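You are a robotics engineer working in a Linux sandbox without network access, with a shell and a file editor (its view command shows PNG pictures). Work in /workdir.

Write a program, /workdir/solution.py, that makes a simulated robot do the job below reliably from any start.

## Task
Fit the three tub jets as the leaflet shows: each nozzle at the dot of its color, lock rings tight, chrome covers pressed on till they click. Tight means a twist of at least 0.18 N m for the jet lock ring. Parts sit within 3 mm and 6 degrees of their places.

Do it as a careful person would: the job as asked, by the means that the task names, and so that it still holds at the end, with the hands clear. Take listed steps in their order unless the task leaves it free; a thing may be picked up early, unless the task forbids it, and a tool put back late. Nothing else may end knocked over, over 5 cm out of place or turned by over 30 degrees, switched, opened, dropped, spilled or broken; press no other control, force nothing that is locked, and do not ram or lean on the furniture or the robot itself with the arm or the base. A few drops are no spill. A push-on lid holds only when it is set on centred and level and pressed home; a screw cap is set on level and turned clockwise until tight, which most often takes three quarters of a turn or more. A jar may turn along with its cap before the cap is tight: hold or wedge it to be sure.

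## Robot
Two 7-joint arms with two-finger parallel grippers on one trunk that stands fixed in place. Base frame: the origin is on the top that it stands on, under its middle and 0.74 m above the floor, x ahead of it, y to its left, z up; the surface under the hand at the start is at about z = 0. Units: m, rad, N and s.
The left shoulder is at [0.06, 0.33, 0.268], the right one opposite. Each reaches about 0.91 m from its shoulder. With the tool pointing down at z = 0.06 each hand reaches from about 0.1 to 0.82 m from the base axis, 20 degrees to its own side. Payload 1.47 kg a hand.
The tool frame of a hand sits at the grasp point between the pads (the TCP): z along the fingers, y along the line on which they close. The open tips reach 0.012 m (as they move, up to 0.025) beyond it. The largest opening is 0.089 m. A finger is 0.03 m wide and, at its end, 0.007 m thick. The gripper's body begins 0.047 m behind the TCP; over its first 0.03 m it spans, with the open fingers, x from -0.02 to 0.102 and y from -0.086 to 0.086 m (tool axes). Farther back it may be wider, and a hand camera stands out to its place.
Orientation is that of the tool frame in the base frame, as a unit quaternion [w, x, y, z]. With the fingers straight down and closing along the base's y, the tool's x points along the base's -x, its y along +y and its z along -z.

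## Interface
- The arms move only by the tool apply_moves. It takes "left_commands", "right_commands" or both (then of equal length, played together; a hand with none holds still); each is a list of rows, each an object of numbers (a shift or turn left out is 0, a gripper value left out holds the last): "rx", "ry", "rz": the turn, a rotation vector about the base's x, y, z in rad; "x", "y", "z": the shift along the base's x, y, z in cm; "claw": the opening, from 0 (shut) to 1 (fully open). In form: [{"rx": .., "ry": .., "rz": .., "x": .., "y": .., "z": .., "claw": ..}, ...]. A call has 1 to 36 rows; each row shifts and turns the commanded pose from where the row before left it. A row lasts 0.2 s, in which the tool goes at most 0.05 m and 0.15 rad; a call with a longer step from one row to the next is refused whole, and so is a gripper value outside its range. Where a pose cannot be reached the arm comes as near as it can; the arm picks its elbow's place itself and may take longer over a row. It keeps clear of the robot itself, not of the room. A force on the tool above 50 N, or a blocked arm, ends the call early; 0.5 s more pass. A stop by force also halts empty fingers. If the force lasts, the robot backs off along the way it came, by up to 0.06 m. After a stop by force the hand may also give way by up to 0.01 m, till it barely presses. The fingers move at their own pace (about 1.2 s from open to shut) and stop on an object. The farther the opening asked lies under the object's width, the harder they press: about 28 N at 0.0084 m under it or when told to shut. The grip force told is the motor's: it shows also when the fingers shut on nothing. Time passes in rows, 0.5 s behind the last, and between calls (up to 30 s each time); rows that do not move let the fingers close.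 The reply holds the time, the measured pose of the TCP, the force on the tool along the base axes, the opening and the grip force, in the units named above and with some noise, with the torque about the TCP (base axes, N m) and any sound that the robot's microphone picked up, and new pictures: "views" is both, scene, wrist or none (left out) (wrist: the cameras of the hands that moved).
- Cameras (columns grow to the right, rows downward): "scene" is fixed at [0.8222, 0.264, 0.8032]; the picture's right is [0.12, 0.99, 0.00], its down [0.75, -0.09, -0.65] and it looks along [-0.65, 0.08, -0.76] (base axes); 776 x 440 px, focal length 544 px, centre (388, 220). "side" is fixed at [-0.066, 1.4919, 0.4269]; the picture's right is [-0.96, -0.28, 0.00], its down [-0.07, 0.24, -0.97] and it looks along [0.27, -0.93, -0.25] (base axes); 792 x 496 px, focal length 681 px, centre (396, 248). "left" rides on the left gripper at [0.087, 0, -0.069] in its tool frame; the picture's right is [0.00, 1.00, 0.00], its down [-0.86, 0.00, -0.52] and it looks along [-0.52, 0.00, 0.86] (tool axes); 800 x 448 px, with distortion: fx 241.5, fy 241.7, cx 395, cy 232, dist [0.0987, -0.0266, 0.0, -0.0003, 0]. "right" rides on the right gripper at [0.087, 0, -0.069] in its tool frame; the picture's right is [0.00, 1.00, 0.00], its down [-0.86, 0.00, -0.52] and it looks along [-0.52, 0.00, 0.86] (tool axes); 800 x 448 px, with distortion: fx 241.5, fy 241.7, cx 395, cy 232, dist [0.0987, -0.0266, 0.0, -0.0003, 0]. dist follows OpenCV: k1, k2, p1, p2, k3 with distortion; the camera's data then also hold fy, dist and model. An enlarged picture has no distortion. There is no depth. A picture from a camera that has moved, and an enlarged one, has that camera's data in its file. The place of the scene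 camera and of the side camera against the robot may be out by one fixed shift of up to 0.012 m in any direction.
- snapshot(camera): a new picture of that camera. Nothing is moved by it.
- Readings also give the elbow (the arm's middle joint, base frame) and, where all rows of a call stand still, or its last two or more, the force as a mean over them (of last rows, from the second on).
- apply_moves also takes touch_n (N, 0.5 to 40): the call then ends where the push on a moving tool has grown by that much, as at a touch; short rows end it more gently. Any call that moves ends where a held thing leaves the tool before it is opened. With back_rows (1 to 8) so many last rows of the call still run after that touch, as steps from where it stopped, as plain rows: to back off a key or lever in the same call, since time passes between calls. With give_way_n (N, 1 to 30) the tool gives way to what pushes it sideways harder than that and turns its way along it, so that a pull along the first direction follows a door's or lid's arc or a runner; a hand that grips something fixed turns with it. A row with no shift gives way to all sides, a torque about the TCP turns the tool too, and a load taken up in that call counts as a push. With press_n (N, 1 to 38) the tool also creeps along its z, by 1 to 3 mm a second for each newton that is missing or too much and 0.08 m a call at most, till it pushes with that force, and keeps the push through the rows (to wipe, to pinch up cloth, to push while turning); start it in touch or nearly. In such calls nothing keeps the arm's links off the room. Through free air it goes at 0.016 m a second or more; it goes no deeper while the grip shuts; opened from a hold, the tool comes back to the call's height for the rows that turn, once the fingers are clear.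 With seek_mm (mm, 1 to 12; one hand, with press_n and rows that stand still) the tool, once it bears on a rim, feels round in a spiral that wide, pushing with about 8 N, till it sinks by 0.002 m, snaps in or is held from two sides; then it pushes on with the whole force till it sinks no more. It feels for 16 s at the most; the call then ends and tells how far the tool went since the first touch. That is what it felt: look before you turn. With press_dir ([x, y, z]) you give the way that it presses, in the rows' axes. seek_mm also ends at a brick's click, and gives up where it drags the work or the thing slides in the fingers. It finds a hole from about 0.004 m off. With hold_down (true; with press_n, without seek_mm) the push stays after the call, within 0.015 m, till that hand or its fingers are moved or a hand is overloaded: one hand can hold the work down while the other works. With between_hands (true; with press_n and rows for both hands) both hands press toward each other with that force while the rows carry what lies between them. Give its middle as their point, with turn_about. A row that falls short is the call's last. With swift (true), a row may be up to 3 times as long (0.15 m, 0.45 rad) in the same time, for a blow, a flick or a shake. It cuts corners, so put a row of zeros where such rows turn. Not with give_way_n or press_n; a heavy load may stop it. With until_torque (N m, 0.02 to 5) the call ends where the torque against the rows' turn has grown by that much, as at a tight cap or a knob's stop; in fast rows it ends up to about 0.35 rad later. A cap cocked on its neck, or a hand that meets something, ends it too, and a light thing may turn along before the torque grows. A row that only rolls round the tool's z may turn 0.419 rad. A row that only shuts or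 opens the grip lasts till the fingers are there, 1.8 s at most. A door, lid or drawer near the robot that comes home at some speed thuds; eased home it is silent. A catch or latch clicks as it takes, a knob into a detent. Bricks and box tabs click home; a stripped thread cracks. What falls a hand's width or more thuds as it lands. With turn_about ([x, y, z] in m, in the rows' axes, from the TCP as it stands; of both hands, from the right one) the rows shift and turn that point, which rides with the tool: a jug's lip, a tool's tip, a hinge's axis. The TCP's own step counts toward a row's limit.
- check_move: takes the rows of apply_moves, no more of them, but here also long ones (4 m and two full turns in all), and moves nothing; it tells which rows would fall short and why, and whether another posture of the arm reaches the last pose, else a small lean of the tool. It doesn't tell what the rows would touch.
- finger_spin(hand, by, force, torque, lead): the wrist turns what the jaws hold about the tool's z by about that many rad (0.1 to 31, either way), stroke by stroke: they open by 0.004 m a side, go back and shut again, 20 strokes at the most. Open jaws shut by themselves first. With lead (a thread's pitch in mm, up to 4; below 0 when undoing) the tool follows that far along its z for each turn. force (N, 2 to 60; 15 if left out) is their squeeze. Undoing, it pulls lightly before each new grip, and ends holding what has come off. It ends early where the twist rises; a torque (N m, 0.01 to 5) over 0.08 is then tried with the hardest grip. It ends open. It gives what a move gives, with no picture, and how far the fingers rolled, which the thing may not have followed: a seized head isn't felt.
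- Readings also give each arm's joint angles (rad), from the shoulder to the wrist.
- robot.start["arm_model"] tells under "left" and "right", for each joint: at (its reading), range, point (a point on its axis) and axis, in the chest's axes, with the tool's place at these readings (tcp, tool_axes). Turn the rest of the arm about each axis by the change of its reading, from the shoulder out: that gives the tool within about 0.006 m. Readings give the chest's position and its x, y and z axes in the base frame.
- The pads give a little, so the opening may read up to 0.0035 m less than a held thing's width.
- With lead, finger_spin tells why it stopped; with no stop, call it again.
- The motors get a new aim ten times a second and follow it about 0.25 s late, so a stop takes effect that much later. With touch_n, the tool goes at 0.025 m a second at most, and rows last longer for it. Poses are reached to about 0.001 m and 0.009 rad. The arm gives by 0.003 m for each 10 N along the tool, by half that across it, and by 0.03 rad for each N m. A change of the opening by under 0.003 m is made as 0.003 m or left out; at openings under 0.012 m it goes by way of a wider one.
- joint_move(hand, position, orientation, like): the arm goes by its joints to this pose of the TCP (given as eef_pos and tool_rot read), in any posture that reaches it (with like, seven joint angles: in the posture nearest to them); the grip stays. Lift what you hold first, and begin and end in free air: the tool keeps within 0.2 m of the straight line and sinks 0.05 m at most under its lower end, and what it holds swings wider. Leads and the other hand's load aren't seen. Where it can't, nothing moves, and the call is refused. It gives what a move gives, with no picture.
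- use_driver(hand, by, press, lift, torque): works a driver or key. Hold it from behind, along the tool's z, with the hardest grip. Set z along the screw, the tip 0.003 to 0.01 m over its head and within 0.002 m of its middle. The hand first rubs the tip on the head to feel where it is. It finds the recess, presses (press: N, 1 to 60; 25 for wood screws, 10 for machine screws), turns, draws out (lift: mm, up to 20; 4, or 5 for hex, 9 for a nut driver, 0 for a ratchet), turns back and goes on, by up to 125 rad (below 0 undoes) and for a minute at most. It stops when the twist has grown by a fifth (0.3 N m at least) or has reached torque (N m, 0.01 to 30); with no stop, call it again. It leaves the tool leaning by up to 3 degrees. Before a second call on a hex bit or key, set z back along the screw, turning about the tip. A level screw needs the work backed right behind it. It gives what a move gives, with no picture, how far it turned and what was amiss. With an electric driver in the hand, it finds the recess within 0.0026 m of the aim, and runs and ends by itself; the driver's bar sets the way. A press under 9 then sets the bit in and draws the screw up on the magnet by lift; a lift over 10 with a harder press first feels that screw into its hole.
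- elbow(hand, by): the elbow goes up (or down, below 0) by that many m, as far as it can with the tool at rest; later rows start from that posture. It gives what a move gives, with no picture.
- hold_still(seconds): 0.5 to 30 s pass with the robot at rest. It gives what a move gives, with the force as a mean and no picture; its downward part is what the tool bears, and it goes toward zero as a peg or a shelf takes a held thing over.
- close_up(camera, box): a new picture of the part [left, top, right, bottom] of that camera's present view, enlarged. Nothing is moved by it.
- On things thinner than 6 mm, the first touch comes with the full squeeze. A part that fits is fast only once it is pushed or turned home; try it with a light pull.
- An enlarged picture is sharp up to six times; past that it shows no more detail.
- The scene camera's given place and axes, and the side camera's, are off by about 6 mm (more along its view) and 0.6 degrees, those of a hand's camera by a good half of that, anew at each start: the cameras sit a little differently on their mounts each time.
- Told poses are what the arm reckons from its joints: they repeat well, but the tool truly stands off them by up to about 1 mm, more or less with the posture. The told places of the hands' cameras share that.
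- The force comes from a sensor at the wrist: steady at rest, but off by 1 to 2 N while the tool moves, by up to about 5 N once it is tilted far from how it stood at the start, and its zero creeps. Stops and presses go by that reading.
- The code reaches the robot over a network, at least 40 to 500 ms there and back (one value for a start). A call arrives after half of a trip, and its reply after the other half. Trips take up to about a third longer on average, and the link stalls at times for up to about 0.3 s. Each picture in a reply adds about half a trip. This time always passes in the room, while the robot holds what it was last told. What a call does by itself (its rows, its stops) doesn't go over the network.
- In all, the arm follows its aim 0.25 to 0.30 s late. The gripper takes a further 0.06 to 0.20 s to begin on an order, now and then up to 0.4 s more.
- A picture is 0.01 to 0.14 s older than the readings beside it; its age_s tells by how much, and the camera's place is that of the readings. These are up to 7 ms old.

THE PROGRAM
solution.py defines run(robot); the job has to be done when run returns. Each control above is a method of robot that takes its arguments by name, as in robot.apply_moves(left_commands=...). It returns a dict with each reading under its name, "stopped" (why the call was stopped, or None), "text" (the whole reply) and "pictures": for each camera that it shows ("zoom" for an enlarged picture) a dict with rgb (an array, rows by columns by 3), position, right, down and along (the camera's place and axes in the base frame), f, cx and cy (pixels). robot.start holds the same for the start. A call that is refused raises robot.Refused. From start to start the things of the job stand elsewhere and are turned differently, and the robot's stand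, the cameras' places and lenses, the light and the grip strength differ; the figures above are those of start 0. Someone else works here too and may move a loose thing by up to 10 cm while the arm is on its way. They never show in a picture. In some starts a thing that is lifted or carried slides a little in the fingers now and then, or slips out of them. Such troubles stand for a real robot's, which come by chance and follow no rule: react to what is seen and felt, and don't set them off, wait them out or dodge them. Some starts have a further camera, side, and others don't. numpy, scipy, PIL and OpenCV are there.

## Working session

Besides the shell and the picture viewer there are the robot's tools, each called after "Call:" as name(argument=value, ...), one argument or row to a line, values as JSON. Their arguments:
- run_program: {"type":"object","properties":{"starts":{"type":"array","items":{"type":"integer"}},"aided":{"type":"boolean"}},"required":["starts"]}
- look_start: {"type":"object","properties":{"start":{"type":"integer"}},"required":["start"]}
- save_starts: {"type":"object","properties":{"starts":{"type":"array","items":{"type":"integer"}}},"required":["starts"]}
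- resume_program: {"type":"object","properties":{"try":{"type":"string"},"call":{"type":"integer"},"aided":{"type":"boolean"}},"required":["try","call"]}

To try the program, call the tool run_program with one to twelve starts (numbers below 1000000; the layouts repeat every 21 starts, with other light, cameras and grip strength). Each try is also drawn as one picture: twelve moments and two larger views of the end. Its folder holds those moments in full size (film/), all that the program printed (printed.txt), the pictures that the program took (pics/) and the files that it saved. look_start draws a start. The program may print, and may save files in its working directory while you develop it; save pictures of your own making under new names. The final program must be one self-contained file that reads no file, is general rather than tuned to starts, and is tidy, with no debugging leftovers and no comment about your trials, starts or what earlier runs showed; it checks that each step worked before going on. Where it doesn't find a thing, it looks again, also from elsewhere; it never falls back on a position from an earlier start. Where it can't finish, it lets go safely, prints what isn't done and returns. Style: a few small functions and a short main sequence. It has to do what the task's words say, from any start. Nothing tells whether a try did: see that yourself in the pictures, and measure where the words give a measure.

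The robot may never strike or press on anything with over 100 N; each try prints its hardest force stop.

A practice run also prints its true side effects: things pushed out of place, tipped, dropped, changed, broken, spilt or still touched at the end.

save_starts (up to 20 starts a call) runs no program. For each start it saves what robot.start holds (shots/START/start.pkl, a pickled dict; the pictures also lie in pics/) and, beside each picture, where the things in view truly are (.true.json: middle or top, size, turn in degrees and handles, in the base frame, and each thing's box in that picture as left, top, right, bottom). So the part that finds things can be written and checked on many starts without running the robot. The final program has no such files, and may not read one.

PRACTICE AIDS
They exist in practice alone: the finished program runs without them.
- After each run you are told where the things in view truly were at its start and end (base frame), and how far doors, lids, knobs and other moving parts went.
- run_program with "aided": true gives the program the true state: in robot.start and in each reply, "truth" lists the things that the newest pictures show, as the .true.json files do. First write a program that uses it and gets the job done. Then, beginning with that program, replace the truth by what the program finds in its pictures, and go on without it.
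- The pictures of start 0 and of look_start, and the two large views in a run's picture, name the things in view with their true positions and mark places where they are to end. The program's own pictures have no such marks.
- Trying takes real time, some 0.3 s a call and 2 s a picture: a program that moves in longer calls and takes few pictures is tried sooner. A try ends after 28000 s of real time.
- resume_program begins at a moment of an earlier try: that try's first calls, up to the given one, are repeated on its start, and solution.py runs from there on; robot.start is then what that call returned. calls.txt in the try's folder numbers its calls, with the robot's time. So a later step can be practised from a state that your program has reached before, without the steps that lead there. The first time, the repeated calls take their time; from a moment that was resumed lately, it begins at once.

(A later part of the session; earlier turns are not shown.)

View /workdir/dev/a.png

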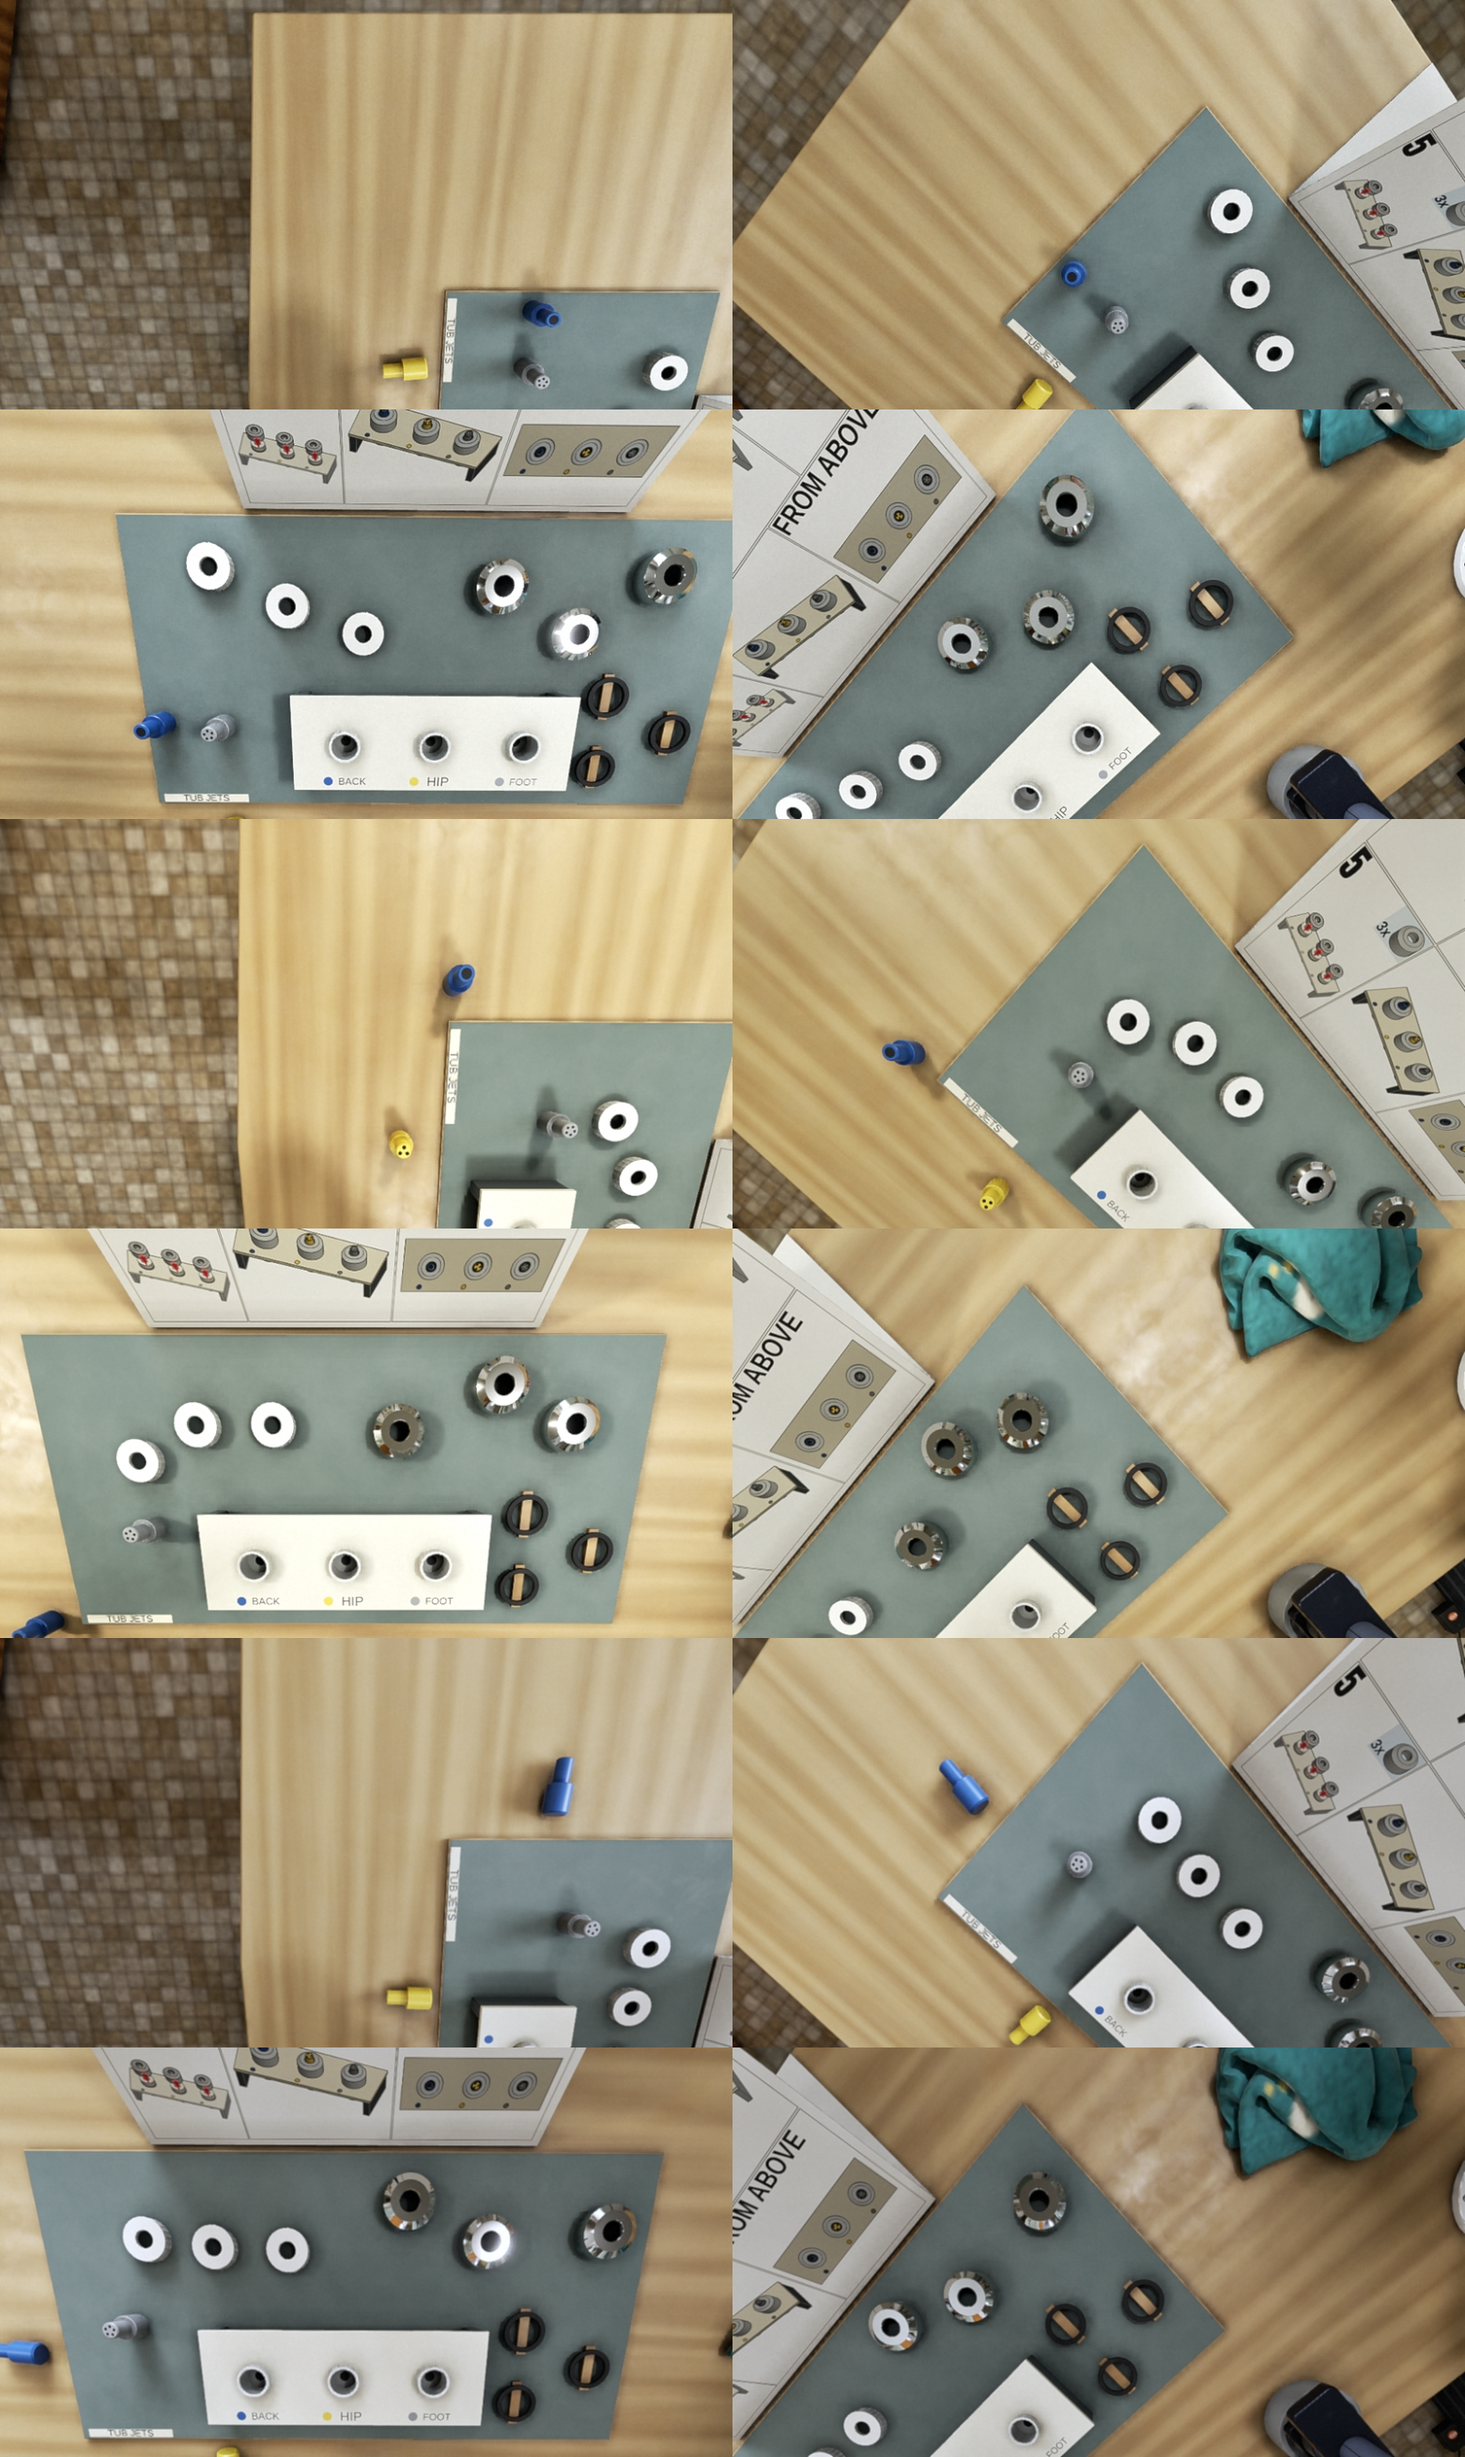

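```bash
cd /workdir && ls && cat dev/lib.py dev/vis.py dev/common.py dev/data.py dev/truth.py dev/mk.sh dev/p.sh
```

```text
dev
pics
runs
shots
solution.py
start0
import numpy as np, cv2, pickle, os
from scipy.spatial.transform import Rotation as Rot
np.set_printoptions(precision=4, suppress=True, linewidth=160)
def down(h, tilt=0.0):
    """tool frame: camera side toward heading h; tilt>0 leans the camera up"""
    x=np.array([np.cos(h),np.sin(h),0]); z=np.array([0,0,-1.]); y=np.cross(z,x)
    R=np.column_stack([x,y,z])
    return R@Rot.from_rotvec([0,tilt,0]).as_matrix()
class Arm:
    def __init__(s,robot,side):
        s.r=robot; s.side=side; s.last=robot.start; s.n=0
    def upd(s,r):
        if s.side+'_eef_pos' in r: s.last=r
        return r
    @property
    def p(s): return np.array(s.last[s.side+'_eef_pos'],float)
    @property
    def R(s):
        w,x,y,z=s.last[s.side+'_tool_rot']; return Rot.from_quat([x,y,z,w]).as_matrix()
    @property
    def h(s):
        y=s.R[:,1]; return np.arctan2(y[0],-y[1])
    def show(s,tag=''):
        r=s.last; k=s.side
        extra={a:b for a,b in r.items() if not a.startswith(('left_','right_','chest')) and a not in('text','pictures','truth','stopped','clock','arm_model')}
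        print(f"[{r.get('clock')}] {tag}: p={s.p} h={np.degrees(s.h):.1f} z={s.R[:,2]} F={r[k+'_force']} T={r[k+'_ft_torque']} w={r[k+'_grip_width']} ff={r[k+'_finger_force']} q={r[k+'_joint angles']} stop={r['stopped']} {extra if extra else ''}")
    def rows(s,rows,**kw):
        return s.upd(s.r.apply_moves(**{s.side+'_commands':rows},**kw))
    def line(s,d,rv=(0,0,0),step=0.04,rstep=0.14,claw=None):
        d=np.array(d,float); rv=np.array(rv,float)
        n=max(1,int(np.ceil(max(np.linalg.norm(d)/step,np.linalg.norm(rv)/rstep))))
        row=dict(zip(('x','y','z','rx','ry','rz'),map(float,np.r_[d*100,rv]/n)))
        if claw is not None: row['claw']=float(claw)
        return [dict(row) for _ in range(n)]
    def go(s,p=None,R=None,turn=None,step=0.04,claw=None,settle=0,**kw):
        d=np.zeros(3) if p is None else np.array(p)-s.p
        rv=np.zeros(3) if R is None else Rot.from_matrix(R@s.R.T).as_rotvec()
        if turn is not None: rv=np.array([0,0,turn])
        rows=s.line(d,rv,step,claw=claw)+[{'x':0.}]*settle
        while rows:
            r=s.rows(rows[:36],**kw); rows=rows[36:]
            if r['stopped']: break
        return r
    def goh(s,p,h,**kw):
        """go with heading h, turning the way that keeps joint 7 in range"""
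        base=np.array([0.06,0.33 if s.side=='left' else -0.33])
        az0=np.arctan2(*(s.p[:2]-base)[::-1]); az1=np.arctan2(*(np.array(p[:2])-base)[::-1])
        q7=s.last[s.side+'_joint angles'][6]*(1 if s.side=='left' else -1)
        w=lambda a:(a+np.pi)%(2*np.pi)-np.pi
        h0=az0+q7+w(s.h-az0-q7)
        h1=az1+w(h-az1)
        s.go(p,turn=h1-h0,**kw)
        kw.pop('claw',None)
        return s.go(p,down(h),**kw)
    def claw(s,w,**kw):
        return s.rows([{'claw':float(np.clip(w/0.089,0,1))}],**kw)
    def zoom(s,pt,half,cam=None,ref=None):
        cam=cam or s.side
        if cam==s.side:
            c=s.p+s.R@np.array([0.087,0,-0.069]); A=s.R@np.array([[0,1,0],[-0.856,0,-0.517],[-0.517,0,0.856]]).T
            f,cx,cy,W,H=241.5,395,232,800,448
        else:
            q=ref or s.r.start['pictures'][cam]; c=q['position']; A=np.column_stack([q['right'],q['down'],q['along']]); f,cx,cy=q['f'],q['cx'],q['cy']; H,W=q['rgb'].shape[:2]
        v=A.T@(np.array(pt)-c); u=v[:2]/v[2]
        if cam==s.side:
            r2=u@u; u=u*(1+0.0987*r2-0.0266*r2*r2)
        u=u*f+[cx,cy]; hh=f*half/v[2]; hw=hh*W/H
        u=np.clip(u,[hw,hh],[W-hw,H-hh])
        box=[int(u[0]-hw),int(u[1]-hh),int(u[0]+hw),int(u[1]+hh)]
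        r=s.r.close_up(camera=cam,box=box)
        return r
def things(r,name): return [t for t in r['truth'] if name in t['name']] if isinstance(r['truth'],list) else [t for t in r['truth']['things'] if name in t['name']]
def ext(w):
    y=w/2-0.009; return 0.012+np.sqrt(0.055**2-y*y)-0.042
def chk(L,p,h):
    d=np.array(p)-L.p; rv=Rot.from_matrix(down(h)@L.R.T).as_rotvec()
    r=L.r.check_move(**{L.side+'_commands':[dict(zip(('x','y','z','rx','ry','rz'),map(float,np.r_[d*100,rv])))]})
    print('check',p,round(np.degrees(h)),r['text'][:400])
import numpy as np, cv2, json
from scipy.optimize import least_squares
from scipy.spatial.transform import Rotation as Rot
np.set_printoptions(precision=4, suppress=True, linewidth=160)
def load(f):
    d=json.load(open(f[:-4]+'.json')); d={k:(np.array(v) if isinstance(v,list) else v) for k,v in d.items()}
    d['rgb']=cv2.imread(f)[:,:,::-1].copy(); return d
def axes(c):
    A=np.column_stack([c['right'],c['down'],c['along']]); u,_,vt=np.linalg.svd(A); return u@vt
def proj(c,P):
    v=(np.asarray(P)-c['position'])@axes(c); u=v[...,:2]/v[...,2:]
    if 'dist' in c:
        k1,k2,p1,p2,k3=c['dist']; r2=(u**2).sum(-1,keepdims=True); x,y=u[...,:1],u[...,1:]
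        u=u*(1+k1*r2+k2*r2**2)+np.concatenate([2*p1*x*y+p2*(r2+2*x*x),p1*(r2+2*y*y)+2*p2*x*y],-1)
    return u*[c['f'],c.get('fy',c['f'])]+[c['cx'],c['cy']]
def ray(c,uv):
    uv=np.asarray(uv,float); u=(uv-[c['cx'],c['cy']])/[c['f'],c.get('fy',c['f'])]
    if 'dist' in c: u=cv2.undistortPoints(u.reshape(-1,1,2),np.eye(3),c['dist']).reshape(u.shape)
    return np.concatenate([u,np.ones_like(u[...,:1])],-1)@axes(c).T
def onz(c,uv,z):
    d=ray(c,uv); return c['position']+d*((z-c['position'][2])/d[...,2:])
def ortho(c,ctr,z,half,res):
    g=np.arange(-half,half+res/2,res); X,Y=np.meshgrid(ctr[0]+g,ctr[1]+g,indexing='ij')
    uv=proj(c,np.stack([X,Y,np.full_like(X,z)],-1)).astype(np.float32)
    return cv2.remap(c['rgb'],uv[...,0],uv[...,1],cv2.INTER_LINEAR)
def edgepts(c,ctr,r,z,span,pol=0,n=120,ang=None):
    a=np.linspace(0,2*np.pi,n,endpoint=False) if ang is None else ang; s=np.linspace(-span,span,81)
    P=np.stack([ctr[0]+(r+s)*np.cos(a)[:,None],ctr[1]+(r+s)*np.sin(a)[:,None],np.full((len(a),81),z)],-1)
    uv=proj(c,P).astype(np.float32); g=cv2.GaussianBlur(c['rgb'].astype(np.float32).mean(2),(0,0),0.8)
    pr=cv2.remap(g,uv[...,0],uv[...,1],cv2.INTER_CUBIC); d=np.gradient(cv2.GaussianBlur(pr,(0,0),sigmaX=1.5,sigmaY=0.01),axis=1)
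    d=d*pol if pol else abs(d); i=d.argmax(1)
    return uv[np.arange(len(a)),i],d.max(1)
def fitcircle(c,ctr,r,z,span,pol=0,ang=None,free=True):
    ctr=np.array(ctr[:2],float)
    for sp in (span,span/2,span/4):
        uv,w=edgepts(c,ctr,r,z,sp,pol,ang=ang); P=onz(c,uv,z)[:,:2]
        s=least_squares(lambda p:np.linalg.norm(P-p[:2],axis=1)-(p[2] if free else r),[*ctr,r],loss='cauchy',f_scale=0.0002)
        ctr=s.x[:2]; r=s.x[2] if free else r
    return ctr,r,np.median(abs(s.fun)),uv
def gs(robot,L,tag,r=None,name='gasket'):
    l=L.last; s=''
    if r is not None:
        g=min(things(r,name),key=lambda t:np.linalg.norm(np.array(t['centre'])-L.p))
        s=f"dz={(g['centre'][2]-L.p[2])*1000:.0f} g={g['centre']} tilt={g['tilt']} yaw={g['yaw']}"
    ex={a:b for a,b in l.items() if not a.startswith(('left','right','chest','stopped')) and a not in('text','pictures','truth','clock','arm_model')}
    print(f"[{l['clock']}] {tag} p={L.p} h={np.degrees(L.h):.0f} w={l['left_grip_width']} ff={l['left_finger_force']} F={l['left_force']} Tz={l['left_ft_torque'][2]} {s} {(l['stopped'] or '')[:16]} {ex or ''}")
def sock(L,s):
    L.goh([s[0],s[1],0.15],0.0); L.go([s[0],s[1],0.13],down(0.0))
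    r=L.zoom([*s,0.07],0.035); c=r['pictures']['zoom']
    ctr,rr,e,_=fitcircle(c,np.array(s)+[0.003,0.0015],0.01445,0.07,0.002,1,free=False)
    return ctr-[0.003,0.0015]
import pickle,cv2,glob,numpy as np
STARTS=[1,3,5,7,10,12,14,16,19,20]
def data(s,run='016'):
    D=pickle.load(open(glob.glob(f'/workdir/runs/{run}_start{s}/**/data.pkl',recursive=True)[0],'rb'))
    for h in D['shots']: h['pic']['rgb']=cv2.imdecode(h['pic']['rgb'],1)
    return D
def sheet(ims,cols,W,out):
    H=int(W*0.56); ims=[cv2.resize(i[:,:,::-1],(W,H),interpolation=cv2.INTER_AREA) for i in ims]
    while len(ims)%cols: ims.append(np.zeros_like(ims[0]))
    cv2.imwrite(out,np.vstack([np.hstack(ims[i:i+cols]) for i in range(0,len(ims),cols)]))
import json,glob
def truth(s):
    out=[]
    for f in glob.glob(f'/workdir/shots/{s}/pics/000_*.true.json'):
        for t in json.load(open(f))['things']:
            if not any(o['name']==t['name'] and o['centre']==t['centre'] for o in out): out.append(t)
    return sorted(out,key=lambda t:(t['name'],t['centre'][1]))
if __name__=='__main__':
  for s in range(21):
    T=truth(s)
    print(s,' '.join(f"{t['name'].replace('jet ','').replace('chrome ','').replace('lock ','')[:3]}({t['centre'][0]*1000:.0f},{t['centre'][1]*1000:.0f}"+(f",z{t['centre'][2]} T{t['tilt']}" if t.get('tilt') else '')+(f",Y{t['yaw']:.0f}" if 'gasket' in t['name'] else '')+")" for t in T if 'jet' in t['name']), [t['name'] for t in T if 'jet' not in t['name']])
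#!/bin/bash
cat /workdir/dev/lib.py /workdir/dev/vis.py /workdir/dev/common.py /workdir/dev/$1 > /workdir/solution.py
#!/bin/bash
# print the latest run's output, shortened
d=${1:-$(ls -d /workdir/runs/* | tail -1)}
sed -E "s/\{\"(left|right) joints allow a turn about the tool's z of\": \[[^]]*\](, |\})//; s/ stop=None//" $d/printed.txt
```

```bash
cd /workdir && ls dev runs shots | head -120 && cat solution.py | tail -120
```

```text
dev:
a.png
b.png
common.py
data.py
e1.py
e10.py
e11.py
e12.py
e2.py
e3.py
e4.py
e5.py
e6.py
e7.py
e8.py
e9.py
lib.py
m0.png
m1.png
m2.png
m3.png
mk.sh
mont.py
montage.py
p.sh
truth.py
vis.py

runs:
003_start3
004_start19
005_start0
006_start0
007_start0
008_start0
009_start2
009_start4
010_start2
011_start0
012_start0
013_start0
014_start0
015_start0
016_start1
016_start10
016_start12
016_start14
016_start16
016_start19
016_start20
016_start3
016_start5
016_start7

shots:
0
1
10
11
12
13
14
15
16
17
18
19
2
20
3
4
5
6
7
8
9
        return s.go(p,down(h),**kw)
    def claw(s,w,**kw):
        return s.rows([{'claw':float(np.clip(w/0.089,0,1))}],**kw)
    def zoom(s,pt,half,cam=None,ref=None):
        cam=cam or s.side
        if cam==s.side:
            c=s.p+s.R@np.array([0.087,0,-0.069]); A=s.R@np.array([[0,1,0],[-0.856,0,-0.517],[-0.517,0,0.856]]).T
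            f,cx,cy,W,H=241.5,395,232,800,448
        else:
            q=ref or s.r.start['pictures'][cam]; c=q['position']; A=np.column_stack([q['right'],q['down'],q['along']]); f,cx,cy=q['f'],q['cx'],q['cy']; H,W=q['rgb'].shape[:2]
        v=A.T@(np.array(pt)-c); u=v[:2]/v[2]
        if cam==s.side:
            r2=u@u; u=u*(1+0.0987*r2-0.0266*r2*r2)
        u=u*f+[cx,cy]; hh=f*half/v[2]; hw=hh*W/H
        u=np.clip(u,[hw,hh],[W-hw,H-hh])
        box=[int(u[0]-hw),int(u[1]-hh),int(u[0]+hw),int(u[1]+hh)]
        r=s.r.close_up(camera=cam,box=box)
        return r
def things(r,name): return [t for t in r['truth'] if name in t['name']] if isinstance(r['truth'],list) else [t for t in r['truth']['things'] if name in t['name']]
def ext(w):
    y=w/2-0.009; return 0.012+np.sqrt(0.055**2-y*y)-0.042
def chk(L,p,h):
    d=np.array(p)-L.p; rv=Rot.from_matrix(down(h)@L.R.T).as_rotvec()
    r=L.r.check_move(**{L.side+'_commands':[dict(zip(('x','y','z','rx','ry','rz'),map(float,np.r_[d*100,rv])))]})
    print('check',p,round(np.degrees(h)),r['text'][:400])
import numpy as np, cv2, json
from scipy.optimize import least_squares
from scipy.spatial.transform import Rotation as Rot
np.set_printoptions(precision=4, suppress=True, linewidth=160)
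def load(f):
    d=json.load(open(f[:-4]+'.json')); d={k:(np.array(v) if isinstance(v,list) else v) for k,v in d.items()}
    d['rgb']=cv2.imread(f)[:,:,::-1].copy(); return d
def axes(c):
    A=np.column_stack([c['right'],c['down'],c['along']]); u,_,vt=np.linalg.svd(A); return u@vt
def proj(c,P):
    v=(np.asarray(P)-c['position'])@axes(c); u=v[...,:2]/v[...,2:]
    if 'dist' in c:
        k1,k2,p1,p2,k3=c['dist']; r2=(u**2).sum(-1,keepdims=True); x,y=u[...,:1],u[...,1:]
        u=u*(1+k1*r2+k2*r2**2)+np.concatenate([2*p1*x*y+p2*(r2+2*x*x),p1*(r2+2*y*y)+2*p2*x*y],-1)
    return u*[c['f'],c.get('fy',c['f'])]+[c['cx'],c['cy']]
def ray(c,uv):
    uv=np.asarray(uv,float); u=(uv-[c['cx'],c['cy']])/[c['f'],c.get('fy',c['f'])]
    if 'dist' in c: u=cv2.undistortPoints(u.reshape(-1,1,2),np.eye(3),c['dist']).reshape(u.shape)
    return np.concatenate([u,np.ones_like(u[...,:1])],-1)@axes(c).T
def onz(c,uv,z):
    d=ray(c,uv); return c['position']+d*((z-c['position'][2])/d[...,2:])
def ortho(c,ctr,z,half,res):
    g=np.arange(-half,half+res/2,res); X,Y=np.meshgrid(ctr[0]+g,ctr[1]+g,indexing='ij')
    uv=proj(c,np.stack([X,Y,np.full_like(X,z)],-1)).astype(np.float32)
    return cv2.remap(c['rgb'],uv[...,0],uv[...,1],cv2.INTER_LINEAR)
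def edgepts(c,ctr,r,z,span,pol=0,n=120,ang=None):
    a=np.linspace(0,2*np.pi,n,endpoint=False) if ang is None else ang; s=np.linspace(-span,span,81)
    P=np.stack([ctr[0]+(r+s)*np.cos(a)[:,None],ctr[1]+(r+s)*np.sin(a)[:,None],np.full((len(a),81),z)],-1)
    uv=proj(c,P).astype(np.float32); g=cv2.GaussianBlur(c['rgb'].astype(np.float32).mean(2),(0,0),0.8)
    pr=cv2.remap(g,uv[...,0],uv[...,1],cv2.INTER_CUBIC); d=np.gradient(cv2.GaussianBlur(pr,(0,0),sigmaX=1.5,sigmaY=0.01),axis=1)
    d=d*pol if pol else abs(d); i=d.argmax(1)
    return uv[np.arange(len(a)),i],d.max(1)
def fitcircle(c,ctr,r,z,span,pol=0,ang=None,free=True):
    ctr=np.array(ctr[:2],float)
    for sp in (span,span/2,span/4):
        uv,w=edgepts(c,ctr,r,z,sp,pol,ang=ang); P=onz(c,uv,z)[:,:2]
        s=least_squares(lambda p:np.linalg.norm(P-p[:2],axis=1)-(p[2] if free else r),[*ctr,r],loss='cauchy',f_scale=0.0002)
        ctr=s.x[:2]; r=s.x[2] if free else r
    return ctr,r,np.median(abs(s.fun)),uv
def gs(robot,L,tag,r=None,name='gasket'):
    l=L.last; s=''
    if r is not None:
        g=min(things(r,name),key=lambda t:np.linalg.norm(np.array(t['centre'])-L.p))
        s=f"dz={(g['centre'][2]-L.p[2])*1000:.0f} g={g['centre']} tilt={g['tilt']} yaw={g['yaw']}"
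    ex={a:b for a,b in l.items() if not a.startswith(('left','right','chest','stopped')) and a not in('text','pictures','truth','clock','arm_model')}
    print(f"[{l['clock']}] {tag} p={L.p} h={np.degrees(L.h):.0f} w={l['left_grip_width']} ff={l['left_finger_force']} F={l['left_force']} Tz={l['left_ft_torque'][2]} {s} {(l['stopped'] or '')[:16]} {ex or ''}")
def sock(L,s):
    L.goh([s[0],s[1],0.15],0.0); L.go([s[0],s[1],0.13],down(0.0))
    r=L.zoom([*s,0.07],0.035); c=r['pictures']['zoom']
    ctr,rr,e,_=fitcircle(c,np.array(s)+[0.003,0.0015],0.01445,0.07,0.002,1,free=False)
    return ctr-[0.003,0.0015]
def run(robot):
    L=Arm(robot,'left'); Rr=Arm(robot,'right'); D={'start':robot.start['truth'],'shots':[]}
    def keep(tag,r):
        q=dict(r['pictures']['zoom']); q['rgb']=cv2.imencode('.png',q['rgb'])[1]
        D['shots'].append(dict(tag=tag,pic=q,truth=r['truth'],p=L.p,R=L.R,w=L.last['left_grip_width'])); return r
    Rr.go([0.30,-0.30,0.36])
    B=np.array([0.06,0.33]); T=list(robot.start['truth'])
    for az,rho in ((90,0.33),(45,0.36),(0,0.30),(-45,0.36)):
        a=np.radians(az); R=down(a,0.26); p=np.r_[B+rho*np.array([np.cos(a),np.sin(a)]),0.48]-R@[0.087,0,-0.069]
        if az==90: L.goh(p,a)
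        L.go(p,R,settle=1)
        r=keep(f'survey{az}',robot.close_up(camera='left',box=[152,0,638,272])); T+=r['truth']
    def tr(name):
        out=[]
        for t in T[::-1]:
            if name in t['name'] and not any(np.linalg.norm(np.subtract(t['centre'],o['centre']))<0.02 for o in out): out.append(t)
        return out
    s=np.array(tr('panel')[0]['centre'][:2])
    for h,back,z in ((0,0.03,0.22),(0,0.0,0.115),(0,0.04,0.15),(90,0.0,0.13),(-90,0.0,0.13)):
        h=np.radians(h); p=np.r_[s-back*np.array([np.cos(h),np.sin(h)]),z]
        L.go(None,down(L.h)); L.goh(p,h,settle=1)
        keep('calib',L.zoom([*s,0.07],0.075 if z>0.2 else 0.035))
    L.goh([s[0],s[1]+0.1,0.16],0.0)
    cmd=L.p.copy(); log=[]
    for d in [(0,0,-0.02),(0,0,0),(0,0,-0.004),(0,0,-0.004),(0.0005,0,-0.004),(0,0.0005,-0.004),(-0.0005,0,0),(0,-0.0005,0),(0,0,-0.002),(0,0,-0.002),(0,0,0.01),(0,0,-0.01)]:
        L.rows(L.line(d,step=0.01)); cmd+=d; log.append(np.round((L.p-cmd)*1000,1).tolist())
    L.rows(L.line((0,0,-0.01),step=0.002),touch_n=5); cmd+=(0,0,-0.01); log.append(np.round((L.p-cmd)*1000,1).tolist())
    D['track']=log
    L.go([s[0],s[1]+0.1,0.2])
    for name,zg,op in (('grey',0.058,0.04),('lock',0.0265,0.06),('cover',0.028,0.068),('gasket',0.0265,0.057)):
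        t=max(tr(name),key=lambda t:t['centre'][0]) if name=='gasket' else sorted(tr(name),key=lambda t:abs(t['centre'][0]-0.40))[0]
        x,y,z=t['centre']; top=t['foot_top_z'][1]; foot=0.007 if name=='gasket' else t['foot_top_z'][0]
        L.goh([x,y,0.22],0.0,claw=op/0.089)
        r=keep('over '+name,L.zoom([x,y,0.02],0.12))
        x,y,z=min(things(r,name),key=lambda t:np.hypot(t['centre'][0]-x,t['centre'][1]-y))['centre']
        L.go([x,y,top+0.06],down(0.0)); r=keep('near '+name,L.zoom([x,y,z],0.04))
        x,y,z=min(things(r,name),key=lambda t:np.hypot(t['centre'][0]-x,t['centre'][1]-y))['centre']
        L.go([x,y,foot+zg],down(0.0),step=0.005,touch_n=6)
        L.claw(0.034 if name=='gasket' else 0.0); keep('grasp '+name,L.zoom([x,y,z],0.04))
        L.go([x,y,0.19]); L.go([s[0]-0.03,s[1],0.19]); L.go([s[0]-0.03,s[1],0.165 if name=='grey' else 0.15],settle=1)
        keep('held '+name,L.zoom(L.p+[0,0,z-foot-zg],0.04))
        L.go([s[0],s[1],0.19]); L.go([x,y,0.19]); L.go([x,y,foot+zg+0.02],down(0.0))
        L.go([x,y,foot+zg-0.002],step=0.004,touch_n=3); L.claw(op); L.go([x,y,0.2])
    pickle.dump(D,open('data.pkl','wb'))
```

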